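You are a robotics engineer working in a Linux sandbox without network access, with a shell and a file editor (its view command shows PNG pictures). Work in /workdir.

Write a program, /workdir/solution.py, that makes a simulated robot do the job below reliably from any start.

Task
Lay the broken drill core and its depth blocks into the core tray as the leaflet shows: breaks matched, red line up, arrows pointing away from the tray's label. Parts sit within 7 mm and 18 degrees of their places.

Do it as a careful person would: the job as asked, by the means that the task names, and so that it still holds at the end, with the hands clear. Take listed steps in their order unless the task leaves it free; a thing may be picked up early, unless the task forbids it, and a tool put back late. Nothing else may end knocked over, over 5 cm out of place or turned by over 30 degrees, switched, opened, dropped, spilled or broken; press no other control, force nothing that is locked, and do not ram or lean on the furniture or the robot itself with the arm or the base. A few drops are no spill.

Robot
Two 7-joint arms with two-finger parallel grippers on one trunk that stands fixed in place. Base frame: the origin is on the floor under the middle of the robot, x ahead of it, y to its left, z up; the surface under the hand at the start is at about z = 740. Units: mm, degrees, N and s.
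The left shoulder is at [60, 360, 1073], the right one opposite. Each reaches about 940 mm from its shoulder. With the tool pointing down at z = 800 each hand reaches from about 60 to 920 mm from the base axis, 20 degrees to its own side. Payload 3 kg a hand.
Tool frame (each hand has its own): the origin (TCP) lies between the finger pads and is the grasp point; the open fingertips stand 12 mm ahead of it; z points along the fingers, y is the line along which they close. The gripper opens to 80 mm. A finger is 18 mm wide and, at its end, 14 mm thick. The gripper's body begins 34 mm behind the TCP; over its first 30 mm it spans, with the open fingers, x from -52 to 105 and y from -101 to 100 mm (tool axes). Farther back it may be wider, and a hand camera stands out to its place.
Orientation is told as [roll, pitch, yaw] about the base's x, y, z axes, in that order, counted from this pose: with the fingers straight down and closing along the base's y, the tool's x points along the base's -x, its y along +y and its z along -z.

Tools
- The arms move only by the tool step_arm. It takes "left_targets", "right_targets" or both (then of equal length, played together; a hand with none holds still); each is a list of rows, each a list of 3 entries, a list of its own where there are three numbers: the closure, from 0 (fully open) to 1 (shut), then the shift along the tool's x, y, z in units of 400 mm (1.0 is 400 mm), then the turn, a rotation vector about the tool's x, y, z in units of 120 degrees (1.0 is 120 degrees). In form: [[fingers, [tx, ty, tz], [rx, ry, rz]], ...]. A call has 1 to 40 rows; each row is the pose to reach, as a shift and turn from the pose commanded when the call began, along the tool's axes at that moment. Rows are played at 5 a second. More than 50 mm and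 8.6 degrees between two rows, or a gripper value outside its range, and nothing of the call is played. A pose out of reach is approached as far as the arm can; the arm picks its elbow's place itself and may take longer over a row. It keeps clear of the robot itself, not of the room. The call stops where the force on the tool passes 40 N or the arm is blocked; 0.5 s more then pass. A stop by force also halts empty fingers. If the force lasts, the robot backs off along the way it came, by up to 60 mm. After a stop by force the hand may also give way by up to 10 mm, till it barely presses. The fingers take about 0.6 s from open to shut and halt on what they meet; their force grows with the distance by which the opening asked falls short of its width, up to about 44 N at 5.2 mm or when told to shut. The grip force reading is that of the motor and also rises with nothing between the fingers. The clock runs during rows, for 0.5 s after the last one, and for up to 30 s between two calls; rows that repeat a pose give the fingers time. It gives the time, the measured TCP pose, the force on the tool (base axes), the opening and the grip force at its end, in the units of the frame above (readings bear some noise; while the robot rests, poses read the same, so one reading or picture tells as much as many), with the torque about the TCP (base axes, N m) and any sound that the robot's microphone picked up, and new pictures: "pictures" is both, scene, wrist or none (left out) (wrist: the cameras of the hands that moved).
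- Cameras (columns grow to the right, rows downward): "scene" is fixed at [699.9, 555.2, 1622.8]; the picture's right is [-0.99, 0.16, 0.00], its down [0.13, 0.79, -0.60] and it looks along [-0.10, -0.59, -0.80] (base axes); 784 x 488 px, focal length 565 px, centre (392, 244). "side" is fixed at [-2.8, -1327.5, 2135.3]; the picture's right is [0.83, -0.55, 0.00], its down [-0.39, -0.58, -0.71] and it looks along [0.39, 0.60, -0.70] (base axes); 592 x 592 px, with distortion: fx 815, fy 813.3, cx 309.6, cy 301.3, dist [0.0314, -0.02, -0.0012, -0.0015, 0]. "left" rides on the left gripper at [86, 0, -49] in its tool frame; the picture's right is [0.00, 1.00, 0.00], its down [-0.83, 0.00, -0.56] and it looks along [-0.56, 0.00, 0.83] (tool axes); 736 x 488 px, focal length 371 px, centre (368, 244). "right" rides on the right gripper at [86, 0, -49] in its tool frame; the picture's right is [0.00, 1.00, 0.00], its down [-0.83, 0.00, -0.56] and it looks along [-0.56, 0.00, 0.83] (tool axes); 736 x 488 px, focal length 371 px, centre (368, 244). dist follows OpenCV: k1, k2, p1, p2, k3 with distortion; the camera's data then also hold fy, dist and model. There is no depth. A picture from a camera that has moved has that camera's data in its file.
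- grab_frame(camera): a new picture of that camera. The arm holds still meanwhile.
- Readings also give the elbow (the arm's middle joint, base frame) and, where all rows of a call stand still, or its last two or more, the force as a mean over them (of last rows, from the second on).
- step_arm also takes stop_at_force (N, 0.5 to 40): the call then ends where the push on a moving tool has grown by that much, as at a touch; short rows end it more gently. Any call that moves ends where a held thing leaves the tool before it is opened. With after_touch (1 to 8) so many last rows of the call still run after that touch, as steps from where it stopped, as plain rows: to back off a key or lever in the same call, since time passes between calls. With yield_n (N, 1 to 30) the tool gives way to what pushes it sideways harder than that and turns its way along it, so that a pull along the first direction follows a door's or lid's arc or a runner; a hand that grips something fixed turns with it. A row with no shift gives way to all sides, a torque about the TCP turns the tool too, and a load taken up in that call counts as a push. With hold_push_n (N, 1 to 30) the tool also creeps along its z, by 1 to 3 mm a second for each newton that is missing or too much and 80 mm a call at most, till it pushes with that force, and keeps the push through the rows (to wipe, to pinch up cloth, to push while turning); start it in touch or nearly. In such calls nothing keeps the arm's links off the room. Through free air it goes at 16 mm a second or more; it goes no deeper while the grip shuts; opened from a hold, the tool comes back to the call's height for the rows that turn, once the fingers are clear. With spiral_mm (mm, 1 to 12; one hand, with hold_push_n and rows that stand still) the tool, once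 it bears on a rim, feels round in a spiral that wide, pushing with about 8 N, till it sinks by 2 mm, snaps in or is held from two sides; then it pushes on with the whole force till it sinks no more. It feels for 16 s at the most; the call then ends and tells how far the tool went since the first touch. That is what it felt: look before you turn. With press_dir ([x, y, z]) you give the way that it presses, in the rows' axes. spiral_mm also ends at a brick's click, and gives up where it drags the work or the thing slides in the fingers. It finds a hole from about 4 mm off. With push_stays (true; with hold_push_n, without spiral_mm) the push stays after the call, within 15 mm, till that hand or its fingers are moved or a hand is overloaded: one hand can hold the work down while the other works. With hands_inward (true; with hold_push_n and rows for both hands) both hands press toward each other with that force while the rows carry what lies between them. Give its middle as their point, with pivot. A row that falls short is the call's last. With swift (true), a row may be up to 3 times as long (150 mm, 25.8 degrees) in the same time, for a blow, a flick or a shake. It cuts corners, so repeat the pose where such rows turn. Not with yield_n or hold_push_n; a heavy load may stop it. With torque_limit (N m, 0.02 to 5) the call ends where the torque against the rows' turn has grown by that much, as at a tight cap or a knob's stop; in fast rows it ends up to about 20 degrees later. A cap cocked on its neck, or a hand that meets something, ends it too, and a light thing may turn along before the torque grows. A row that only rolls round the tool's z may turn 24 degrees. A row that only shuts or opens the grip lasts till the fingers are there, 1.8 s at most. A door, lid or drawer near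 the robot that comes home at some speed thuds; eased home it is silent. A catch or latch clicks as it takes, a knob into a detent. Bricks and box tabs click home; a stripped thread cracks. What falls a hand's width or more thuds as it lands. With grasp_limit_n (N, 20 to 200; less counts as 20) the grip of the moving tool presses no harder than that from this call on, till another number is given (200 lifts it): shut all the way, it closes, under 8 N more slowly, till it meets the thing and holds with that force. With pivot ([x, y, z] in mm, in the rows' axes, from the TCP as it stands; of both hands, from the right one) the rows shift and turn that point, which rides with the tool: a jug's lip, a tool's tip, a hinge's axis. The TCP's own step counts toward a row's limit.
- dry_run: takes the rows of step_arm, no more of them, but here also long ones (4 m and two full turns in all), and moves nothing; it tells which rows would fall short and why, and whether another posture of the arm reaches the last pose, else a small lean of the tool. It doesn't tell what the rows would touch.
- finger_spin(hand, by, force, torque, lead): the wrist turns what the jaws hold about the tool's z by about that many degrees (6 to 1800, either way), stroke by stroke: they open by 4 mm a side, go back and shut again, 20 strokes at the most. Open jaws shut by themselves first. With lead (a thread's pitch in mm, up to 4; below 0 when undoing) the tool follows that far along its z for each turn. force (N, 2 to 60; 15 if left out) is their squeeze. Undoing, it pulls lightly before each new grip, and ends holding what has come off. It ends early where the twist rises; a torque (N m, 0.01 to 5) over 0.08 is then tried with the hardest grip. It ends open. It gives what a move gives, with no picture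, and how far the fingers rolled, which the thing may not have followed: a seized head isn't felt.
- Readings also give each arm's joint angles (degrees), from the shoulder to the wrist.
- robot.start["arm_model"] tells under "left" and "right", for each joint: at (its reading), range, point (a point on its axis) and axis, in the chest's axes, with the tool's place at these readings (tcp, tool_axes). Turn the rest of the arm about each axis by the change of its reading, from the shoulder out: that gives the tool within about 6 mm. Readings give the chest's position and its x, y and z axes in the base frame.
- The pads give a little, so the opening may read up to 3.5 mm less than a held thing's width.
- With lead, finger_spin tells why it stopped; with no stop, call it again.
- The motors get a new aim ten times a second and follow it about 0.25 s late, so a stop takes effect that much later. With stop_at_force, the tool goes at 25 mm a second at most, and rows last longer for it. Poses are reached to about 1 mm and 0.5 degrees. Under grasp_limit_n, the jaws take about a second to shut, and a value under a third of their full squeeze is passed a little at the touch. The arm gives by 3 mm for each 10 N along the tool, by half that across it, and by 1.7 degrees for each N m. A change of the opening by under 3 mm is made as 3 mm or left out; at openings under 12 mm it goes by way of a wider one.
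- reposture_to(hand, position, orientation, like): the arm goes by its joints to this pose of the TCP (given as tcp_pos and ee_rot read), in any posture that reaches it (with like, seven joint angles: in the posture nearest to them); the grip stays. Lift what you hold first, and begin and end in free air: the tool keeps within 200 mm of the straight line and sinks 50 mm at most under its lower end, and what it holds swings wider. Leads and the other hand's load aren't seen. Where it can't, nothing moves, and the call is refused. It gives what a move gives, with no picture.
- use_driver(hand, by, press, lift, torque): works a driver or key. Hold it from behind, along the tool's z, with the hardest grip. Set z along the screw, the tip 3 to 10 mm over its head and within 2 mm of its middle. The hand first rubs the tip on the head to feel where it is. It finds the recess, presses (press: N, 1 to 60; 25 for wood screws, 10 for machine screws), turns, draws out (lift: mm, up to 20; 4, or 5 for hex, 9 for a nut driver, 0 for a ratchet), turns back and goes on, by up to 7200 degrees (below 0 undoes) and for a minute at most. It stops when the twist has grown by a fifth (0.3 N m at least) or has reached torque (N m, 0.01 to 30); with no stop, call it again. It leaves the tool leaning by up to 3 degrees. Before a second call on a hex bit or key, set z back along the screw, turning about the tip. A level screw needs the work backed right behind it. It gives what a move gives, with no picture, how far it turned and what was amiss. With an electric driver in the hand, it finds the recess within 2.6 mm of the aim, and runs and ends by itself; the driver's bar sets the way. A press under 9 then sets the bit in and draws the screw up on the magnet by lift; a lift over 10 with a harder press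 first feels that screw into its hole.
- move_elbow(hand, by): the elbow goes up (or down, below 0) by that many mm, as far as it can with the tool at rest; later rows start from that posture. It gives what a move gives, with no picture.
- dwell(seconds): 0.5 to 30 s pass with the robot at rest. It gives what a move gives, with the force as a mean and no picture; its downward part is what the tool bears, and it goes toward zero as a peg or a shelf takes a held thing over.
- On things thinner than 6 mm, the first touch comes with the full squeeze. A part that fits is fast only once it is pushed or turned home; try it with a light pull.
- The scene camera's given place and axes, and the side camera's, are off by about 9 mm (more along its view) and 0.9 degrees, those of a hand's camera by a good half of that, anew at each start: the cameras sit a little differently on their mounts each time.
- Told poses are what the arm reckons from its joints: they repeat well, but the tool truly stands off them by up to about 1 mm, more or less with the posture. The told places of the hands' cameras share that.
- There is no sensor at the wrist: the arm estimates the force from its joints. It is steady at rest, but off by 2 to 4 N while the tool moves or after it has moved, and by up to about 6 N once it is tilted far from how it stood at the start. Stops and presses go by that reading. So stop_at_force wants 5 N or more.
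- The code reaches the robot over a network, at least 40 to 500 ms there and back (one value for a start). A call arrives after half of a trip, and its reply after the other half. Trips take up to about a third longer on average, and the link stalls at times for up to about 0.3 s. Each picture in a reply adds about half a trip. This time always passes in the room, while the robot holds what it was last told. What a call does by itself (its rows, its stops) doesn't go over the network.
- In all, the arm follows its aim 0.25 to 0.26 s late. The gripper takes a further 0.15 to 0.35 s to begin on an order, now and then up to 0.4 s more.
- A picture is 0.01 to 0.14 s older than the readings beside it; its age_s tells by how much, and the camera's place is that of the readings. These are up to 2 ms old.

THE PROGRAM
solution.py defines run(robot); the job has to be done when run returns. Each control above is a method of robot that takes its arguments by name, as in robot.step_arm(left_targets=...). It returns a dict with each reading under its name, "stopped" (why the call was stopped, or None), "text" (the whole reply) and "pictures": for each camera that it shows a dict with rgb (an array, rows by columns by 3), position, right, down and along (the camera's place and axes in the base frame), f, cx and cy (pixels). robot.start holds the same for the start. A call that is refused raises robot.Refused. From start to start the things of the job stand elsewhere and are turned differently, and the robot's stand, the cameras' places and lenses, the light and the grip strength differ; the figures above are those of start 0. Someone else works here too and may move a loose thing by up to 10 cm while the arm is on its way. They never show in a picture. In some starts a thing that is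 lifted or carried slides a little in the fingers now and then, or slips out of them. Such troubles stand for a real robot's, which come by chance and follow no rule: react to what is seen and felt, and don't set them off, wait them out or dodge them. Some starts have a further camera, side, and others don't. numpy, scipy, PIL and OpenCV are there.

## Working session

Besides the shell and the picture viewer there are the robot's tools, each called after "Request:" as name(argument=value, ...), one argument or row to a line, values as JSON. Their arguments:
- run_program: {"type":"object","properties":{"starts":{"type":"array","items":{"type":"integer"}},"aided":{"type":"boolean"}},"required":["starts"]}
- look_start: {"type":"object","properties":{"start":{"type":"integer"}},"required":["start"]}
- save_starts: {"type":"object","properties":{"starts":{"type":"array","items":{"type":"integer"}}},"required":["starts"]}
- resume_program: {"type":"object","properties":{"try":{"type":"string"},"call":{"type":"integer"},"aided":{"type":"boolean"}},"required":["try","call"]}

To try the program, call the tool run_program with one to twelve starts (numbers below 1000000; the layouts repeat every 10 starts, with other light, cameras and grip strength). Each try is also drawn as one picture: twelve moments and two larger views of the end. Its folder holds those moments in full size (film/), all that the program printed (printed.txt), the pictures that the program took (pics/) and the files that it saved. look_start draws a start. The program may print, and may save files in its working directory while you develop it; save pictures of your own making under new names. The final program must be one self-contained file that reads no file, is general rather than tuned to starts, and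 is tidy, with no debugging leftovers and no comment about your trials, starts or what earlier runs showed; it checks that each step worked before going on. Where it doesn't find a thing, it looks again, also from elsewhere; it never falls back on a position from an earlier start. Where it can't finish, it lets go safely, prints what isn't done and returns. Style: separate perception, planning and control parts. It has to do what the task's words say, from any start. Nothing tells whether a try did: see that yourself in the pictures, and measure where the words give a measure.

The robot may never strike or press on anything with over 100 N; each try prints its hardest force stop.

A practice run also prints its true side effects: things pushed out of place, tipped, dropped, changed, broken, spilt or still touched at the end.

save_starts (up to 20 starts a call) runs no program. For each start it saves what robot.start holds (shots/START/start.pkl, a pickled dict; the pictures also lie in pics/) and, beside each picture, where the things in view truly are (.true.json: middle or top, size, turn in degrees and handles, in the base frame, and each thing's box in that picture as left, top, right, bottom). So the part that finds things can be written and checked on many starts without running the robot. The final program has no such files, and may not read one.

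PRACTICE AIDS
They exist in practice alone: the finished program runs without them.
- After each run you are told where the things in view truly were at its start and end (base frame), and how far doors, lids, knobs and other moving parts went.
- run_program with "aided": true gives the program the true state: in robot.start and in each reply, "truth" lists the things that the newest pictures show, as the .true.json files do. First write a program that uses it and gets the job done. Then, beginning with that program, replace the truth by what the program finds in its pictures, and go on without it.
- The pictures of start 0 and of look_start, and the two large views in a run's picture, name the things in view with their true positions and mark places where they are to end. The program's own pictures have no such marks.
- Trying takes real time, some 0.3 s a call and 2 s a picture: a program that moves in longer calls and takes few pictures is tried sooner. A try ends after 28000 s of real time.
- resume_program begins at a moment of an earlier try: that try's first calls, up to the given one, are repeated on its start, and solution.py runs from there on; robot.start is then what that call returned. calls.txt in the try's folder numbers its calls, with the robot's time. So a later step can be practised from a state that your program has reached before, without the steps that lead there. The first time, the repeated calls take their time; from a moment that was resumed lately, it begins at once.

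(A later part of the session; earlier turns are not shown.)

```bash
cd /workdir && cat src/d_scene.py && cat src/f_control.py
```

```text
class Scene:
    """What is known of the table and of the things on it."""
    DOUBTFUL, FAIR, SURE, BEYOND_DOUBT, LIKELIER = 0.22, 0.35, 0.5, 0.8, 1.12

    def __init__(self):
        self.parts = [Part(name, shape, pose((x, y, TRAY_FLOOR - shape.low[2])))
                      for y, row in LEAFLET for name, x, shape in row]
        self.tray, self.racks = Thing(TRAY), []
        self.height = TABLE_HEIGHT
        self.bare, self.outline = np.zeros(GROUND.shape[:2], bool), None
        self.leaflet, self.clutter = None, cKDTree(np.empty((0, 3)))

    def boards(self):
        return [] if self.tray.pose is None else [self.tray, Thing(LABEL, self.tray.pose)] + self.racks

    def known_parts(self, without=None):
        return [part for part in self.parts if part.pose is not None and part is not without]

    def missing(self):
        return [part for part in self.parts if part.pose is None and not part.held]

    def parts_shown(self, picture, spot, radius):
        """The parts around a spot that a picture shows whole."""
        return [part for part in self.known_parts()
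                if norm(part.pose[:3, 3] - spot) < radius and picture.shows(apply(part.pose, part.shape.corners)).all()]

    def things(self, without=None):
        return self.boards() + self.known_parts(without)

    def solids(self, without=None):
        return self.things(without) + ([self.leaflet] if self.leaflet else [])

    def places(self, part):
        return [self.tray.pose @ part.place @ turn for turn in part.shape.symmetries]

    def misfit(self, part, frame=None):
        """How far a part is, or would be at some pose, off its place, in mm and in degrees."""
        frame = part.pose if frame is None else frame
        if frame is None:
            return np.inf, np.inf
        steps = inverse(np.array(self.places(part))) @ frame
        return norm(steps[0, :3, 3]), norm(turn_of(steps)).min()

    def find_tray(self, pictures):
        """Finds the tray roughly, and its label's end by the colour."""
        label = grid(np.arange(-182, -164, 3), np.arange(-60, 61, 10), [5]).reshape(-1, 3)
        pale = [picture.share("pale") for picture in pictures]
        self.tray.pose = max(next(board_guesses(pictures, TRAY, self.height), [])[::2], default=None,
                             key=lambda guess: seen_share(pictures, pale, apply(guess, label)).mean())
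        return self.tray.pose is not None

    def calibrate(self, pictures, cameras):
        """Fits the tray's pose and the cameras' mounts together; at first without the channels, which look alike."""
        found = Fit(self.tray.pose, 0.0, 0)
        for _ in range(3):
            for shape, reaches in ((PLAIN_TRAY, (40, 30, 22, 16, 12)), (TRAY, (8, 6, 5, 3, 2, 1, 1))):
                found = fit(pictures, shape, moved(found.pose, (TABLE_HEIGHT - found.pose[2, 3]) * Z), (), reaches,
                            (20, 20, 4, 0.05, 0.05, 5), cameras=cameras)
            if found.score > self.BEYOND_DOUBT:
                break
        self.tray.pose, self.height = found.pose, found.pose[2, 3]
        return found.score > 0.7

    def fit_board(self, pictures, shape, guess):
        views = sorted(pictures, key=lambda picture: -picture.shows(apply(guess, shape.corners)).sum())[:4]
        return fit(views, shape, guess, self.known_parts(), (7, 5, 3, 2, 1.5), (10, 10, 0.3, 0.05, 0.05, 4))

    def measure_tray(self, picture):
        """Refines the tray's pose from close by."""
        found = fit([picture], TRAY, self.tray.pose, self.known_parts(), (4, 2, 1, 1), (0.5, 2, 0.1, 0.02, 0.02, 0.3))
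        if found.score > self.FAIR:
            self.tray.pose = moved(found.pose, (self.height - found.pose[2, 3]) * Z)

    def find_racks(self, pictures):
        fits = [max((self.fit_board(pictures, RACK, guess) for guess in guesses[:2]), key=score_of)
                for guesses in board_guesses(pictures, RACK, self.height)]
        self.racks = [Thing(RACK, found.pose) for found in fits if found.score > 0.25]

    def follow_rack(self, picture, rack):
        """Finds a rack anew where a picture shows that it has been shoved aside."""
        found = self.fit_board([picture], RACK, rack.pose)
        if found.count > 80 and found.score < self.SURE:
            shifts = grid(*[np.arange(-24, 25, 12)] * 2, [0]).reshape(-1, 3)
            found = max((self.fit_board([picture], RACK, moved(rack.pose, shift)) for shift in shifts), key=score_of)
            if found.count > 80 and found.score > self.BEYOND_DOUBT:
                rack.pose = found.pose

    def find_clutter(self, triples, pictures):
        """Maps all else that stands up from the table as a cloud of points, with the room under it taken as solid."""
        def unexplained(points):
            points = points[(points[:, 2] > self.height + 25) & ~vacant(pictures, points)]
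            for thing in self.solids():
                points = points[thing.distance(points, 30) > 25]
            return points

        known = [apply(thing.pose, thing.shape.corners) for thing in self.solids()]
        cloud = unexplained(np.concatenate([stereo_points(*order, known) for first, middle, last in triples
                                            for order in ((first, last, middle), (middle, last, first))]))
        cloud = thinned(cloud[cKDTree(cloud).query_ball_point(cloud, 10, return_length=True) >= 10], 4)
        beneath = thinned(np.concatenate([cloud - drop * Z for drop in range(8, 400, 8)]), 8)
        self.clutter = cKDTree(np.concatenate([cloud, unexplained(beneath)]))

    def forget_clutter(self, picture):
        """Forgets low clutter through which a picture shows the table; it was a part that has since been moved."""
        points = self.clutter.data
        self.clutter = cKDTree(points[(points[:, 2] > self.height + 45) | ~vacant([picture], points)])

    def note_bare_table(self, picture):
        points = GROUND + self.height * Z
        steep = unit(picture.eye - points)[..., 2] > 0.5
        self.bare |= steep & (sample(picture.open * picture.share("table"), picture.project(points)) > 0.7)

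    def find_outline(self):
        """The table's outline: the hull of the bare patches that hang together with the tray."""
        points = GROUND + self.height * Z
        tray = self.tray.distance(points, 10) < 5
        top = ndimage.binary_opening(self.bare, iterations=2) | tray
        labels = ndimage.label(ndimage.binary_dilation(top, iterations=6))[0]
        self.outline = cv2.convexHull(np.float32(points[top & (labels == labels[tray][0]), :2]))

    def gap_to_edge(self, frame):
        return cv2.pointPolygonTest(self.outline, frame[:2, 3].tolist(), True)

    def over_table(self, frame):
        rows, columns = np.abs(GROUND[:, 0, 0] - frame[0, 3]) < 22, np.abs(GROUND[0, :, 1] - frame[1, 3]) < 22
        foot = np.array([[*frame[:2, 3], self.height]])
        return self.bare[rows][:, columns].any() or any(board.distance(foot, 60)[0] < 60 for board in self.boards())

    def floor_under(self, frame):
        """How high above the table the channels lie at a place; 0 off the tray and the racks."""
        return max((TRAY_FLOOR if board is self.tray else RACK_FLOOR for board in [self.tray] + self.racks
                    if (np.abs(local(board.pose, frame[:3, 3]))[:2] < board.shape.high[:2]).all()), default=0.0)

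    def gap_to_things(self, part, points, limit):
        return min(thing.distance(points, limit).min() for thing in self.solids(part))

    def plausible(self, pictures, part, frame):
        """Whether a pose puts a part on the table, in no other thing's room and nowhere seen to be empty."""
        body = apply(frame, 0.6 * part.shape.skin)
        return (self.over_table(frame) and 0 < body[:, 2].min() - self.height < 60
                and self.gap_to_things(part, body, 1) > 0
                and all(seen_through(picture, part.shape, frame) < 0.3 for picture in pictures))

    def let_down(self, shape, frame, eye):
        """A level pose, slid along the line of sight until the shape bears on the table, a rack or the tray."""
        ray, floor = (eye - frame[:3, 3]) / (eye[2] - frame[2, 3]), self.height + self.floor_under(frame)
        skin = apply(frame, shape.skin)
        shifts = (floor - apply(frame, shape.corners)[:, 2].min() + np.arange(16)[:, None]) * ray
        depths = -np.min([board.distance(skin + shifts[:, None], 1) for board in self.boards()], axis=(0, 2))
        return moved(frame, shifts[np.argmax(depths < 1.5)])

    def fit_lying(self, views, part, frame):
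        """Fits a part near a pose, given that it lies level."""
        rest, rolls = part.shape.rests_near(frame)[0], isinstance(part.shape, Core)
        yaw, _, roll = angles_of(frame @ inverse(rest))
        level = pose(frame[:3, 3], yaw, 0, roll * rolls) @ moved(rest, -rest[:3, 3])
        found = fit_part(views, part.shape, self.let_down(part.shape, level, views[0].eye), self.things(part),
                         slack=(8, 8, 0.05, 15 if rolls else 0.2, 0.2, 15), axes=pose(yaw=yaw))
        return found._replace(score=found.score * self.LIKELIER)

    def weighed(self, views, part, found):
        """A fit with its score weighed by how usual its pose is, and by whether the part's print confirms it."""
        frame = found.pose
        if isinstance(part.shape, Core):
            oddness = mark_hidden(views, frame) + abs(frame[2, 0])
        else:
            oddness = 2 * ((frame[2, 2] < 0.95) - max(print_seen(view, part.shape, frame) for view in views))
        oddness -= 2 * np.less(self.misfit(part, frame), (5, 12)).all()
        return found._replace(score=found.score / self.LIKELIER ** oddness)

    def best_fit(self, pictures, views, part, guesses):
        """The best plausible fit of a part to some of the pictures, from any of some rough poses.

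        Where a part has room to lie level, it is unlikely to hang above that in much the same attitude.
        """
        fits, size = [], norm(part.shape.high)
        for guess in guesses:
            free = fit_part(views, part.shape, guess, self.things(part))
            if free.score > 0.1:
                lying = self.fit_lying(views, part, free.pose)
                rise = free.pose[2, 3] - lying.pose[2, 3]
                if rise < 3 and alike(free.pose, lying.pose, 15, np.degrees(7 / size)):
                    free = free._replace(pose=lying.pose)
                elif alike(free.pose, lying.pose, 60, np.degrees(max(rise, 7) / size)):
                    afloat = self.gap_to_things(part, apply(lying.pose, part.shape.skin), 1) > -4
                    free = free._replace(score=free.score / self.LIKELIER ** (4 * afloat))
                fits += [lying, free]
        return max((self.weighed(views, part, found) for found in fits if self.plausible(pictures, part, found.pose)),
                   key=score_of, default=NO_FIT)

    def bedded_poses(self, views, part, spot):
        """Rough poses along the tray's channel at a spot. There a part's outline may run into its neighbours'."""
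        y = TRAY_PITCH * round(local(self.tray.pose, spot)[1] / TRAY_PITCH)
        for x, yaw in itertools.product(range(-144, 145, 8), (0, 180)):
            frame = self.tray.pose @ pose((x, y, part.place[2, 3]), yaw)
            if overlap(views, part.shape, frame) @ [-0.5, 1] > 0 and self.plausible(views, part, frame):
                yield match_mark(views, part.shape, frame) if isinstance(part.shape, Core) else frame

    def sighting(self, pictures, part, spot):
        """The best fit of a part to the patch of colour at a spot."""
        def best_of(attitudes):
            return self.best_fit(pictures, views, part, rough_poses(views, part.shape, spot, attitudes))

        found, views = NO_FIT, None
        for _ in range(2):
            spot = np.r_[spot[:2], self.height + 20]
            if views != (views := best_views(pictures, part.shape, spot)):
                found = best_of(part.shape.outlines)
                if found.score < self.BEYOND_DOUBT and self.floor_under(pose(spot)) == TRAY_FLOOR:
                    bedded = self.best_fit(pictures, views, part, self.bedded_poses(views, part, spot))
                    found = max(found, bedded, key=score_of)
                if found.score < self.SURE * self.LIKELIER:
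                    found = max(found, best_of(part.shape.stands), key=score_of)
                if found.score < self.BEYOND_DOUBT and self.gap_to_things(part, spot[None], 35) < 35:
                    found = max(found, best_of(part.shape.leanings), key=score_of)
            if found.score > self.DOUBTFUL:
                spot = found.pose[:3, 3]
        return found

    def find_parts(self, pictures):
        """Looks for all parts that have no known pose. Doubtful sightings are kept as clues."""
        sightings = [(self.sighting(pictures, part, spot), part) for part in self.missing()
                     for spot in spots_like(pictures, part.shape, self.height) if self.over_table(pose(spot))]
        for found, part in sorted(sightings, key=lambda pair: -pair[0].score):
            if part.pose is None and found.score > self.DOUBTFUL and self.plausible([], part, found.pose):
                if found.score > self.SURE:
                    part.pose = found.pose
                    self.clutter = cKDTree(self.clutter.data[part.distance(self.clutter.data, 30) > 25])
                elif not any(alike(clue, found.pose, 30, 180) for clue in part.clues):
                    part.clues.append(found.pose)

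    def mistakable(self, part):
        """Whether a loose part might in truth be a missing one of the same colour."""
        return self.misfit(part)[0] > 12 and any(other.shape.colour == part.shape.colour for other in self.missing())

    def measure(self, picture, part):
        """Fits a part anew near its known pose, or notes that it isn't there."""
        views = [picture]
        found = max(self.weighed(views, part, self.fit_lying(views, part, part.pose)),
                    self.best_fit(views, views, part, [part.pose]), key=score_of)
        if found.score < self.BEYOND_DOUBT:
            found = max(found, self.sighting(views, part, part.pose[:3, 3]), key=score_of)
        frames = found.pose @ np.array(part.shape.symmetries)
        frame = frames[norm(turn_of(inverse(part.pose) @ frames)).argmin()]
        least = self.DOUBTFUL if alike(frame, part.pose, 4, 8) else self.FAIR
        if found.score > (self.BEYOND_DOUBT if self.mistakable(part) else least):
            part.pose = frame
        else:
            part.lose()

    def review(self, picture, sought=()):
        """Takes in a new picture: measures the sought parts anew, and notes which others have left or turned up."""
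        self.note_bare_table(picture)
        self.forget_clutter(picture)
        for rack in self.racks:
            self.follow_rack(picture, rack)
        for part in self.known_parts():
            if part not in sought and seen_through(picture, part.shape, part.pose) > 0.4:
< truncated lines 261-396 >
...lf.scene.misfit(part) for part in self.scene.parts], axis=0)
                print(f"Done: all parts are seen within {distance:.1f} mm and {angle:.1f} degrees of their places.")
                return

    def undone(self):
        return [part for part in self.scene.parts if not self.sits(part, self.PASSABLE_FIT)]

    def sits(self, part, limits):
        return np.less(self.scene.misfit(part), limits).all()

    def survey(self, shift):
        """Looks the table over from high up and from close by, and maps all that is on it."""
        scene, cameras = self.scene, [Camera() for _ in SIDES]
        for arm, camera in zip(self.arms.values(), cameras):
            arm.camera = camera
        self.arms["right"].move(self.arms["right"].home)
        high = self.tour({side: [tool_pose(shift + (440, y + step, 1230), 0, -14) for y in ys for step in (35, 8, -35)]
                          for side, ys in (("left", [300]), ("right", [-150, -560]))})
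        for camera in cameras:
            camera.table_colour = usual_table_colour([view for view in high if view.camera is camera], scene.height)
        if not scene.find_tray(high):
            return False
        low = self.tour({side: self.close_views(side) for side in SIDES})
        if not scene.calibrate(low, cameras):
            return False
        for picture in high + low:
            picture.locate()
            scene.note_bare_table(picture)
        scene.find_outline()
        scene.leaflet = find_leaflet(high[::3] + low, scene.tray.pose)
        scene.find_racks(high[::3] + low)
        scene.find_parts(high[::3] + low)
        scene.find_clutter(zip(high[::3], high[1::3], high[2::3]), high + low)
        return True

    def tour(self, views):
        """Pictures from poses high enough to need no planning, one arm after the other."""
        pictures = []
        for side, tools in views.items():
            arm = self.arms[side]
            for tool in tools:
                arm.move(tool)
                pictures.append(arm.look())
            if arm.move(arm.home):
                arm.reposture(arm.home, arm.home_joints)
        return pictures

    def close_views(self, side):
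        """Poses that show an end of the tray from several sides, and then the table beside it."""
        views = [(-85, 130, 160, 85, 0), (-55, 130, 160, 0, -15), (-105, 130, 160, 0, 12), (-85, 150, 160, -85, 0),
                 (0, 320, 220, 0, -6), (-170, 250, 260, 0, 5), (-170, 440, 260, 0, 5)]
        return [tool_pose(self.scene.tray.pose[:3, 3] + (x, y * SIDES[side], z), yaw * SIDES[side], pitch)
                for x, y, z, yaw, pitch in views]

    def travel(self, arm, goal, load=None):
        """Brings a hand to a pose by a clear path, with the other arm out of the way."""
        return all(self.park(other) for other in self.arms.values() if other is not arm) and self.go(arm, goal, load)

    def go(self, arm, goal, load=None):
        path = self.planner.route(arm.side, arm.pose, goal, max(arm.opening, arm.gap), load)
        if arrived := path is not None and arm.follow(path):
            arm.raise_elbow()
        elif arm.flipped:
            arm.unflip()
        self.failed_ways = 0 if arrived else self.failed_ways + 1
        if self.failed_ways == self.FAILED_WAYS:
            raise Stuck(f"the {arm.side} arm doesn't get where it is sent")
        return arrived

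    def park(self, arm):
        if not alike(arm.pose, arm.home, 30, 10) and self.go(arm, arm.home):
            arm.reposture(arm.home, arm.home_joints)
        return alike(arm.pose, arm.home, 150, 180)

    def look_at(self, point, distance):
        """A picture of a point, or None where no hand gets there."""
        side, tool = self.planner.view_of(point, distance)
        return self.arms[side].look() if side and self.travel(self.arms[side], tool) else None

    def search(self, part):
        """Looks for a part: closely wherever there is a clue, and then all over the table.

        It may have shoved others aside and lie in their room, so those are measured anew where it doesn't show.
        """
        scene = self.scene
        spots = [scene.tray.pose[:3, 3] + (x, y, 0) for x, y in
                 ((-130, -440), (-130, -150), (-130, 150), (-130, 440), (0, 0), (110, -350), (110, 380))]
        spots.sort(key=lambda spot: min((norm(spot - clue[:3, 3]) for clue in part.clues), default=0))
        followed = 0
        while part.pose is None and spots:
            if followed < min(len(part.clues), 5):
                spot, distance = np.r_[part.clues[followed][:2, 3], scene.height + 20], 210
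                followed += 1
            else:
                spot, distance = spots.pop(0), 330
            if picture := self.look_at(spot, distance):
                scene.review(picture)
                if part.pose is None and (neighbours := scene.parts_shown(picture, spot, distance / 2)):
                    scene.review(picture, neighbours)
        return part.pose is not None

    def lay(self, part):
        """Moves a part until it is seen to sit at its place, or no way is left."""
        setbacks = 0
        for _ in range(self.TRIES):
            if setbacks == self.SETBACKS or not self.search(part) or self.sits(part, self.GOOD_FIT):
                return
            move = first_move(plan(part) for plan in (self.planner.next_move, self.planner.rake_move))
            if not (move.side and self.make(move, part)):
                setbacks += 1
                self.inspect()
                if part.pose is not None and (picture := self.look_at(part.pose[:3, 3], 210)):
                    self.scene.review(picture, [part])

    def make(self, move, part):
        """Makes a move for a part's sake, unless a close look speaks against it. Tells whether its way was free."""
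        if (move := self.approach(move)).side and not self.sits(part, self.GOOD_FIT):
            if move.kind is touches:
                self.stroke(move)
            elif move.kind is end_grasps:
                return self.rake_in(move, part)
            elif (move := self.pick(move)).side:
                return self.put(move) or move.part.pose is None
        return True

    def approach(self, move):
        """Takes a close look at a part from above its grasp, and gives the move as it should then be made."""
        arm, part, expected = self.arms[move.side], move.part, move.part.pose
        arm.opening = move.opening
        if arrived := self.travel(arm, above(expected @ move.grasp, HOVER)):
            self.scene.review(arm.look(), [part])
        else:
            self.park(arm)
        if not arrived or part.pose is None:
            self.planner.mishaps[arm.side].append(expected @ move.grasp)
        elif alike(part.pose, expected, 12, 15):
            return self.planner.refined(move)
        return NO_MOVE

    def stroke(self, move):
        """Rolls or drags a part a little way under a fingertip, and looks how it has come to lie."""
        arm, part = self.arms[move.side], move.part
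        way = STROKE * unit((move.end - part.pose)[:3, 3] * (1, 1, 0))
        end = stroked(part, way)
        tool = moved(part.pose @ move.grasp, ((end - part.pose)[:3, 3] - way) / 2)
        arm.feel(above(tool, HOVER - 10), moved(tool, 6 * Z), moved(tool, -4 * Z))
        if alike(arm.pose, tool, 6, 3):
            arm.feel(moved(arm.pose, -3 * Z), moved(arm.pose, way - 3 * Z), force=25.0)
            part.pose = end
        else:
            self.planner.mishaps[arm.side].append(tool)
        arm.move(above(arm.pose, 15), above(arm.pose, HOVER))
        self.scene.review(arm.look(), [part])

    def rake_in(self, move, part):
        """Takes a core up as a rake, brings a part nearer with it and puts it back. Tells whether the part came."""
        rest, before = move.part.pose, part.pose
        if before is None or not self.pick(move).side:
            return False
        self.rake_with(move, part)
        if self.still_held(self.arms[move.side], move.part):
            self.put(move._replace(end=rest))
        return part.pose is None or not alike(part.pose, before, 8, 180)

    def rake_with(self, move, part):
        """Makes a few strokes with the held rake. It tilts in the fingers, so each goes deeper."""
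        arm, rake, tool = self.arms[move.side], move.part.shape, move.end @ move.grasp
        load, strokes = apply(inverse(move.grasp), rake.skin), 0
        while any(self.travel(arm, view, load) for view in self.planner.views_past_rake(arm.side, tool)):
            picture = arm.look()
            picture.cover(apply(arm.pose @ inverse(move.grasp), 1.1 * rake.corners))
            self.scene.review(picture, [part])
            if strokes == 4 or not arm.holding or part.pose is None or self.planner.next_move(part).side:
                return
            way, starts = self.planner.raking(part, move.part, move.end)
            ready = self.planner.release(move, starts)
            if not (ready.side and self.travel(arm, moved(ready.end @ move.grasp, HOVER * Z), load)):
                return
            start = moved(ready.end @ move.grasp, -(3 + 4 * strokes) * Z)
            arm.feel(start, moved(start, way - 4 * Z), force=20.0)
            tool, part.pose, strokes = arm.pose, stroked(part, way), strokes + 1

    def pick(self, move):
        """Grips and lifts a part, and gives the move to go on with if the part is then in the hand."""
        arm, part, tool = self.arms[move.side], move.part, move.part.pose @ move.grasp
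        arm.opening = move.opening
        if arm.feel(above(tool, HOVER - 10), tool):
            arm.grip(0)
            if not arm.holding or move.kind is not skew_grasps and abs(arm.gap + SPARE_OPENING - move.opening) > 4:
                arm.grip(move.opening)
        if not arm.holding:
            self.planner.mishaps[arm.side].append(tool)
            arm.move(above(arm.pose, HOVER + tool[2, 3] - arm.pose[2, 3]))
            return NO_MOVE
        if move.kind is skew_grasps and isinstance(part.shape, Core) and arm.gap < 2 * Core.RADIUS + 2:
            move = squared(move)
        arm.move(moved(arm.pose, 12 * Z), moved(arm.pose, self.planner.hover_at(part.pose) * Z))
        return move if self.still_held(arm, part) else NO_MOVE

    def still_held(self, arm, part):
        """Whether a part is in the hand. If it has slipped out, it is to be looked for under the hand."""
        part.clues = [arm.pose] + (part.clues[:1] if part.held else [])
        part.pose, part.held = None, arm.holding
        if not part.held:
            print(f"The {part.name} slipped out of the hand.")
            arm.opening = WIDE_OPEN
            self.tray_disturbed |= self.scene.tray.distance(arm.pose[None, :3, 3], 200)[0] < 200
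        return part.held

    def put(self, move):
        """Lets the held part go at the move's end, or else at some free spot. Tells whether it got to its end."""
        arm, part = self.arms[move.side], move.part
        to_place, diverted = self.scene.misfit(part, move.end)[0] < 1, False
        for attempt, nudge in enumerate(2 * self.NUDGES, start=1):
            hover = moved(move.end @ move.grasp, self.planner.hover_at(move.end) * Z)
            arrived = self.travel(arm, hover, apply(inverse(move.grasp), part.shape.skin))
            picture = arm.look()
            if not self.still_held(arm, part):
                return False
            if move.kind is not skew_grasps:
                move = move._replace(grasp=self.scene.measure_grasp(picture, part, arm.pose, move.grasp))
            picture.cover(apply(arm.pose @ inverse(move.grasp), 1.1 * part.shape.corners))
            self.scene.measure_tray(picture)
            self.scene.review(picture)
            ends = self.planner.goals(part, np.arange(-6, 6.1, 1.5)) if to_place else [(move.end, 0.0)]
            ready = self.planner.release(move, [pair for pair in ends if alike(pair[0], move.end, 15, 30)])
            if arrived and ready.side and self.lower(arm, ready, nudge):
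                self.let_go(arm, ready)
                return not diverted
            if not self.still_held(arm, part):
                return False
            self.planner.mishaps[arm.side].append(move.end @ move.grasp)
            if attempt >= len(self.NUDGES) or not ready.side:
                spare = self.planner.release(move, self.planner.rests(part, part.shape.rests_near(move.end), False))
                if spare.side:
                    move, to_place, diverted = spare, False, True
        self.touch_down(arm)
        self.let_go(arm, move)
        return False

    def lower(self, arm, move, nudge):
        """Brings the held part down clear of its neighbours, nudged along the tray, and then up against them."""
        tool = moved(move.end @ move.grasp, max(move.lift, 0.5) * Z)
        entry = moved(tool, self.planner.entry(move.part, move.end) + nudge * self.scene.tray.pose[:3, 0] + 2 * Z)
        arm.feel(moved(entry, (self.planner.hover_at(move.end) - 10) * Z), entry, moved(tool, 2 * Z), tool)
        if alike(arm.pose, tool, 10 if move.kind is skew_grasps else 4, 3) or alike(arm.pose, entry, 3, 3):
            return True
        arm.move(moved(arm.pose, (HOVER + tool[2, 3] - arm.pose[2, 3]) * Z))
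        return False

    def touch_down(self, arm):
        arm.feel(moved(arm.pose, (self.scene.height + PAD_AHEAD - arm.pose[2, 3]) * Z))

    def let_go(self, arm, move):
        """Opens the hand, draws it back and looks how the part has come to lie."""
        move.part.pose, move.part.held = moved(arm.pose @ inverse(move.grasp), -move.lift * Z), False
        arm.grip(move.opening)
        arm.move(above(arm.pose, 15), above(arm.pose, HOVER))
        self.scene.review(arm.look(), [move.part])

    def inspect(self):
        """Measures the parts in the tray anew; the last first, as each may have slid into the next one's room."""
        self.tray_disturbed = False
        for x in (95, -95):
            if picture := self.look_at(apply(self.scene.tray.pose, (x, -10, 20)), 250):
                self.scene.measure_tray(picture)
                self.scene.review(picture, [part for part in reversed(self.scene.parts)
                                            if part.place[0, 3] * x > 0 and self.scene.misfit(part)[0] < 20])

    def finish(self):
        """Sets down whatever is still held, takes the hands clear and tells what isn't done."""
        for part in self.undone():
            print(f"Not done: the {part.name} is not at its place in the tray.")
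        for arm in self.arms.values():
            if arm.holding:
                self.touch_down(arm)
                arm.grip(min(arm.gap + SPARE_OPENING, WIDE_OPEN))
                arm.move(above(arm.pose, HOVER))
            self.park(arm)


def run(robot):
    job = Job(robot)
    try:
        job.run()
    except (Stuck, robot.Refused) as reason:
        print(f"The job was broken off: {reason}")
    finally:
        job.finish()
```

```bash
cd /workdir && cat src/b_percept.py && cat t82.py t83.py fin.py mk.sh
```

```text
# ======================================================================================
# Perception: pictures and colours
# ======================================================================================

# log(red / green), log(blue / green) and log brightness, less the table's: mean, then spread.
# Things that take on their surroundings' tint in shade have a second entry for that.
COLOURS = {
    "table": [((-0.003, 0.005, 0.05), (0.018, 0.026, 0.25)), ((0.008, -0.015, -0.55), (0.017, 0.024, 0.3))],
    "pale": [((-0.052, 0.097, 0.2), (0.02, 0.028, 0.3)), ((-0.036, 0.066, -0.4), (0.02, 0.028, 0.25))],
    "tray": [((-0.166, 0.24, 0.15), (0.022, 0.028, 0.28)), ((-0.155, 0.235, -0.5), (0.03, 0.04, 0.3))],
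    "wood": [((0.135, -0.105, -0.2), (0.032, 0.042, 0.3)), ((0.2, -0.18, -0.85), (0.05, 0.06, 0.35))],
    "laterite": [((0.41, -0.27, -0.45), (0.05, 0.07, 0.33)), ((0.37, -0.24, -1.25), (0.04, 0.06, 0.25))],
    "sandstone": [((0.077, -0.185, -0.12), (0.022, 0.032, 0.33))],
    "marl": [((-0.168, -0.04, -0.38), (0.03, 0.04, 0.35))],
    "basalt": [((-0.063, 0.178, -0.75), (0.028, 0.033, 0.3)), ((-0.01, 0.12, -1.5), (0.035, 0.04, 0.3))],
    "granite": [((0.2, 0.06, -0.2), (0.04, 0.035, 0.33)), ((0.25, 0.0, -1.1), (0.035, 0.04, 0.35))],
    "yellow": [((0.125, -1.03, -0.2), (0.05, 0.25, 0.35))],
    "green": [((-0.65, -0.235, -0.55), (0.16, 0.07, 0.35))],
    "red": [((0.85, 0.06, -0.45), (0.17, 0.1, 0.35))],
}


def log_colours(rgb, blur):
    logs = np.log(cv2.GaussianBlur(rgb.astype(np.float32), (0, 0), blur) + 4)
    return np.dstack([logs[..., 0] - logs[..., 1], logs[..., 2] - logs[..., 1], logs.mean(axis=2)])


def likelihood(values, mean, spread):
    squares = np.square((values - np.float32(mean)) / np.float32(spread)) @ np.ones(3, np.float32)
    return np.exp(-0.5 * np.minimum(squares, 80)) / float(np.prod(spread))


def sample(image, pixels):
    """The image's values at pixel places given in any array shape; 0 outside it."""
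    count = pixels.size // 2
    rows = np.zeros((count // 64 + 1, 64, 2), np.float32)
    rows.reshape(-1, 2)[:count] = pixels.reshape(-1, 2)
    values = cv2.remap(image, rows, None, cv2.INTER_LINEAR).reshape((-1,) + image.shape[2:])
    return values[:count].reshape(pixels.shape[:-1] + image.shape[2:])


def packed(shares):
    """An image of values from 0 to 1 in little memory."""
    return zlib.compress((shares * 50).round().astype(np.uint8), 1)


def unpacked(data):
    return np.frombuffer(zlib.decompress(data), np.uint8) / np.float32(50)


class Camera:
    """What is learnt of a hand camera: how it sits off its told pose, and how the table looks in it."""

    def __init__(self):
        self.mount, self.table_colour = pose(), None


class Picture:
    """A hand camera's picture. covers are the corner sets of what rides with the hand and blocks the view."""

    def __init__(self, shot, camera, covers):
        self.rgb, self.camera, self.covers = shot["rgb"], camera, covers
        self.focal, self.centre = shot["f"], np.array([shot["cx"], shot["cy"]]) - 0.5
        self.told = pose(shot["position"])
        self.told[:3, :3] = Rotation.from_matrix(
            np.column_stack([shot["right"], shot["down"], shot["along"]])).as_matrix()
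        self.locate()

    def locate(self):
        """Takes over the camera's calibration."""
        self.pose = self.told @ self.camera.mount
        self.eye = self.pose[:3, 3]
        self.open = 1 - cv2.dilate(self.mask(self.covers), np.ones((9, 9)))

    def cover(self, corners):
        self.covers.append(corners)
        self.locate()

    def project(self, points):
        seen = local(self.pose, points)
        pixels = self.focal * seen[..., :2] / np.maximum(seen[..., 2:], 1.0) + self.centre
        return np.where(seen[..., 2:] > 0, pixels, 1e3 * seen[..., :2]).clip(-2e4, 2e4)

    def mask(self, corner_sets):
        """1 where any of these convex bodies shows."""
        image = np.zeros(self.rgb.shape[:2], np.float32)
        for corners in corner_sets:
            if (local(self.pose, corners)[:, 2] > 0).all():
                cv2.fillConvexPoly(image, cv2.convexHull(self.project(corners).round().astype(np.int32)), 1)
        return image

    def shows(self, points):
        return sample(self.open, self.project(points)) > 0.99

    @functools.lru_cache(maxsize=4)
    def colours(self):
        return log_colours(self.rgb, 0.6) * np.float32([3, 3, 1])

    def maps(self):
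        """The packed maps of how likely each pixel is to show each colour, or any ground that parts lie on."""
        values = log_colours(self.rgb, 1.0) - np.float32(self.camera.table_colour)
        odds = {name: sum(likelihood(values, *entry) for entry in entries) for name, entries in COLOURS.items()}
        total = sum(odds.values()) + 0.3
        odds["ground"] = odds["table"] + odds["wood"] + odds["tray"]
        return {name: packed(odd / total) for name, odd in odds.items()}

    def share(self, colour):
        return unpacked(self.maps[colour]).reshape(self.open.shape)

    def body(self, shape):
        """For each pixel, how likely it is to show a thing like this, with its red mark if it has one."""
        key = "marked " + shape.colour if len(shape.mark_edges) else shape.colour
        if key not in self.maps:
            own = self.share(shape.colour)
            marked = own + np.minimum(self.share("red"), cv2.dilate(own, np.ones((51, 51))))
            self.maps[key] = packed(cv2.morphologyEx(marked, cv2.MORPH_CLOSE, np.ones((7, 7))))
        return self.share(key)


def seen_share(pictures, images, points):
    """The mean of the images at these points, over the pictures that show them."""
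    total = count = 0.0
    for picture, image in zip(pictures, images):
        pixels = picture.project(points)
        weight = sample(picture.open, pixels)
        total, count = total + weight * sample(image, pixels), count + weight
    return total / np.maximum(count, 0.5)


# ======================================================================================
# Perception: fitting a shape to the edges in pictures
# ======================================================================================

Edges = namedtuple("Edges", "points normals targets weights")
Fit = namedtuple("Fit", "pose score count")
NO_FIT, score_of = Fit(None, 0.0, 0), operator.attrgetter("score")
RAY_STEPS = np.r_[-40:-5:6, -3, -1.5, 1.5, 3, 5:30:3, 30:110:6]


def find_edges(picture, shape, frame, others, reach):
    """For each visible point on the shape's edges, the likeliest edge within reach pixels of it."""
    eye = local(frame, picture.eye)
    rows = np.concatenate([shape.edges(eye), shape.mark_edges])
    painted = np.arange(len(rows)) >= len(rows) - len(shape.mark_edges)
    keep = picture.shows(apply(frame, rows[:, 0])) & ~(painted & (unit(eye - rows[:, 0])[:, 2] < 0.2))
    rows, painted = rows[keep], painted[keep]
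    rays = rows[:, None, 0] + unit(eye - rows[:, 0])[:, None] * RAY_STEPS[:, None]
    inside = shape.distance(rays, 1.0) < -0.15
    crease = inside[:, RAY_STEPS < 0].any(axis=1)
    keep = ~inside[:, RAY_STEPS > 0].any(axis=1)
    ahead = apply(frame, rays[:, RAY_STEPS > 0])
    for other in others:
        keep &= other.distance(ahead, 1.0).min(axis=1) > 0.1
    if keep.sum() < 5:
        return None
    rows, painted, crease = rows[keep], painted[keep, None], crease[keep, None]

    pixels = picture.project(apply(frame, rows[:, 0]))
    along, outward = (picture.project(apply(frame, rows[:, 0] + 0.2 * rows[:, i])) - pixels for i in (1, 2))
    along = unit(along)
    normals = along[:, ::-1] * [1, -1]
    normals *= np.where(dot(normals, outward) < 0, -1, 1)[:, None]
    offsets = np.arange(-round(reach) - 3, round(reach) + 3.1, 0.5)
    lines = pixels[:, None] + normals[:, None] * offsets[:, None]
    strips = np.stack([lines + step * along[:, None] for step in (-1.5, 0, 1.5)])
    colours, body, red, shown = (sample(image, strips).mean(axis=0) for image in (
        picture.colours(), picture.body(shape), picture.share("red"), picture.open))

    before, after = slice(1, -11), slice(11, -1)
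    expected = np.where(painted, (0.15 + red[:, 3:-9]) * (1 - red[:, after]),
                        np.where(crease, (0.1 + body[:, before]) * body[:, after],
                                 (0.1 + body[:, before]) * (1 - 0.75 * body[:, after])))
    step = colours[:, 8:-4] - colours[:, 4:-8]
    strength = np.where(painted, np.maximum(-step[..., 0], 0), norm(step))
    if len(shape.mark_edges):
        strength *= np.where(crease & ~painted, 1 - np.maximum(red[:, 3:-9], red[:, 9:-3]), 1)
    offsets = offsets[6:-6]
    merit = expected * np.tanh(strength / 0.2) * np.exp(-0.5 * (offsets / reach) ** 2)
    merit *= (np.minimum(shown[:, before], shown[:, after]) > 0.99) & (strength > 0.04)
    peaks = (strength[:, 1:-1] >= strength[:, :-2]) & (strength[:, 1:-1] > strength[:, 2:])
    merit = merit[:, 1:-1] * peaks
    best = merit.argmax(axis=1) + 1
    low, top, high = (strength[np.arange(len(best)), best + i] for i in (-1, 0, 1))
    found = offsets[best] + np.clip(0.25 * (high - low) / np.maximum(2 * top - low - high, 1e-6), -0.25, 0.25)
    return Edges(rows[:, 0], normals, pixels + normals * found[:, None], np.minimum(3 * merit.max(axis=1), 1))


def edge_errors(picture, frame, edges):
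    """The edges' errors in pixels, and how they grow with a step of the shape and of the camera's mount."""
    points = apply(frame, edges.points)
    errors = dot(picture.project(points) - edges.targets, edges.normals)
    seen = local(picture.pose, points)
    slope = np.column_stack([edges.normals, -dot(edges.normals, seen[:, :2]) / seen[:, 2]])
    slope *= picture.focal / seen[:, 2:]
    in_base = slope @ picture.pose[:3, :3].T
    return (errors, np.hstack([in_base, np.radians(np.cross(points - frame[:3, 3], in_base))]),
            -np.hstack([slope, np.radians(np.cross(seen, slope))]))


def fit(pictures, shape, guess, others=(), reaches=(5, 3, 1.5, 1), slack=(10, 10, 10, 20, 20, 20), axes=None,
        cameras=()):
    """Moves a shape from a guess until its edges lie on those in the pictures.

    reaches are the search widths of the rounds in mm. slack is how far the guess may be off, along and
    about its own axes or the given ones. The mounts of the given cameras are adjusted along with the shape.
    """
    frame, score, count = guess, 0.0, 0
    others = [other for other in others if other.distance(guess[None, :3, 3], 200)[0] < norm(shape.high) + 110]
    own_axes = np.kron(np.eye(2), (guess if axes is None else axes)[:3, :3].T) / np.array(slack)[:, None]
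    for reach in reaches:
        found = []
        for picture in pictures:
            pixels = max(2.0, reach * picture.focal / norm(picture.eye - frame[:3, 3]))
            edges = find_edges(picture, shape, frame, others, pixels)
            if edges:
                found.append((picture, edges, pixels))
        if not found:
            return Fit(guess, 0.0, 0)
        for tolerance in (1.0, 0.5, 0.3):
            matrix = np.zeros((6 + 6 * len(cameras),) * 2)
            vector = np.zeros(len(matrix))
            matrix[:6, :6] = own_axes.T @ own_axes
            vector[:6] = matrix[:6, :6] @ np.r_[(frame - guess)[:3, 3], turn_of(frame @ inverse(guess))]
            for i, camera in enumerate(cameras):
                span, firmness = slice(6 + 6 * i, 12 + 6 * i), 1 / np.square([5, 5, 8, 0.6, 0.6, 0.6])
                matrix[span, span] = np.diag(firmness)
                vector[span] = firmness * np.r_[camera.mount[:3, 3], turn_of(camera.mount)]
            hits = []
            for picture, edges, pixels in found:
                errors, by_shape, by_mount = edge_errors(picture, frame, edges)
                slopes = np.hstack([by_shape] + [by_mount * (camera is picture.camera) for camera in cameras])
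                weights = 0.3 * edges.weights / (1 + (errors / (tolerance * pixels)) ** 2) ** 2
                matrix += slopes.T @ (weights[:, None] * slopes)
                vector += slopes.T @ (weights * errors)
                hits.append(edges.weights * (np.abs(errors) < 0.6 * pixels))
            change = -np.linalg.solve(matrix, vector).reshape(-1, 2, 3)
            frame = moved(frame, *change[0])
            for camera, step in zip(cameras, change[1:]):
                camera.mount = camera.mount @ moved(pose(), *step)
            for picture in pictures if cameras else ():
                picture.locate()
            score, count = np.concatenate(hits).mean(), sum(map(len, hits))
    return Fit(frame, score, count)
# measure_grasp old against new on stored looks (prior = the pose at the following release)
from fin import *
def old(picture,part,tool,grasp):
    slack=(4,.4,4,6 if isinstance(part.shape,Core) else 1,8,1);best=Fit(tool@inverse(grasp),.35,0);first=None
    for x,z,pitch in [(0,0,0)]+list(itertools.product((0,-10,10),(4,),(0,-15,15))):
        f=fit([picture],part.shape,tool@pose((x,0,z),0,pitch)@inverse(grasp),slack=slack,axes=tool);first=first or f;best=max(best,f,key=score_of)
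        if best.score>.7: break
    return inverse(best.pose)@tool,first.score
sc=[]
for name in sys.argv[1:]:
    R=Run(name);kind=None
    for l in open(R.dir+'/log.txt'):
        if ' plan ' in l: kind='GOAL' in l
        if ' hold [' in l and kind:
            i=R.idx(int(l.split()[0]));S=R.scene(i);p=[p for p in S.parts if p.held][0];tool=R.looks[i]['tool'];pic=R.pic(i)
            g=inverse(moved(S.places(p)[0],55*Z))@tool
            a,s=old(pic,p,tool,g);sc.append(s);b=S.measure_grasp(pic,p,tool,g) if s<=.7 else a
            if s<=.7: print(name,l.split()[0],p.name,'%.2f'%s,(g@inverse(a))[:3,3].round(1),(g@inverse(b))[:3,3].round(1))
print(len(sc),np.percentile(sc,[0,2,10,50]))
from fin import *
R=Final('055_start105');S=R.scene();p=S.parts[-1]
for n in (353,358,363,368):
    tool=R.campose(n)@inverse(R.mount['right']);g=pose(6*Z)@FINGERS_DOWN
    b=S.measure_grasp(R.pic(n,35.5),p,tool,g);print(n,(g@inverse(b))[:3,3],angles_of(g@inverse(b)))
# offline replay of a final-build run's pictures
from dev import *
import json
class Final:
    def __init__(s,name):
        s.dir=glob.glob(f'/workdir/runs/{name}*')[0]
        calls=[int(l.split()[0]) for l in open(s.dir+'/calls.txt') if 'grab_frame' in l]
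        files=[f for f in sorted(glob.glob(s.dir+'/pics/*.png'),key=lambda f:int(os.path.basename(f).split('_')[0])) if '/000_' not in f]
        s.F=dict(zip(calls,files));s.calls=calls;s.cams={k:Camera() for k in SIDES}
        s.mount={k:inverse(tool_pose((440,y,1230),0,-14))@s.campose(calls[i]) for k,y,i in(('left',335,0),('right',-115,3))}
    def shot(s,n): return json.load(open(s.F[n][:-3]+'json'))
    def campose(s,n):
        j=s.shot(n);T=pose(j['position']);T[:3,:3]=np.transpose([j['right'],j['down'],j['along']]);return T
    def pic(s,n,gap=44):
        side='left' if 'left' in s.F[n] else 'right';tool=s.campose(n)@inverse(s.mount[side])
        boxes=apply(tool,HAND_CORNERS.fingers(gap)).reshape(2,-1,8,3)
        return Picture(dict(s.shot(n),rgb=np.ascontiguousarray(cv2.imread(s.F[n])[...,::-1])),s.cams[side],[np.concatenate(p) for f in boxes for p in itertools.pairwise(f)])
    def scene(s):
        f=s.dir+'/survey.pkl';S=Scene()
        if not os.path.exists(f):
            P=[s.pic(n,80) for n in s.calls[:23]];high,low=P[:9],P[9:];cams=list(s.cams.values())
            for c in cams: c.table_colour=usual_table_colour([v for v in high if v.camera is c],S.height)
            S.find_tray(high);S.calibrate(low,cams)
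            for p in P: p.locate();S.note_bare_table(p)
            S.find_outline();S.leaflet=find_leaflet(high[::3]+low,S.tray.pose);S.find_racks(high[::3]+low);S.find_parts(high[::3]+low)
            S.find_clutter(zip(high[::3],high[1::3],high[2::3]),P)
            pickle.dump((S.tray.pose,[r.pose for r in S.racks],[p.pose for p in S.parts],S.bare,S.clutter.data,S.leaflet.shape.prisms[0].ends,S.leaflet.pose,{k:c.__dict__ for k,c in s.cams.items()}),open(f,'wb'))
        S.tray.pose,racks,parts,S.bare,cl,ends,lp,cams=pickle.load(open(f,'rb'))
        S.height=S.tray.pose[2,3];S.racks=[Thing(RACK,r) for r in racks];S.clutter=cKDTree(cl);S.leaflet=Thing(leaflet_stand(ends),lp);S.find_outline()
        for p,T in zip(S.parts,parts): p.pose=T
        for k in SIDES: s.cams[k].__dict__.update(cams[k])
        return S
#!/usr/bin/env bash
cd /workdir; cat src/[a-z]_*.py "$@" > solution.py; python -m pyflakes solution.py 2>/dev/null | head; python -c "import ast;ast.parse(open('solution.py').read())"; wc -l solution.py
```

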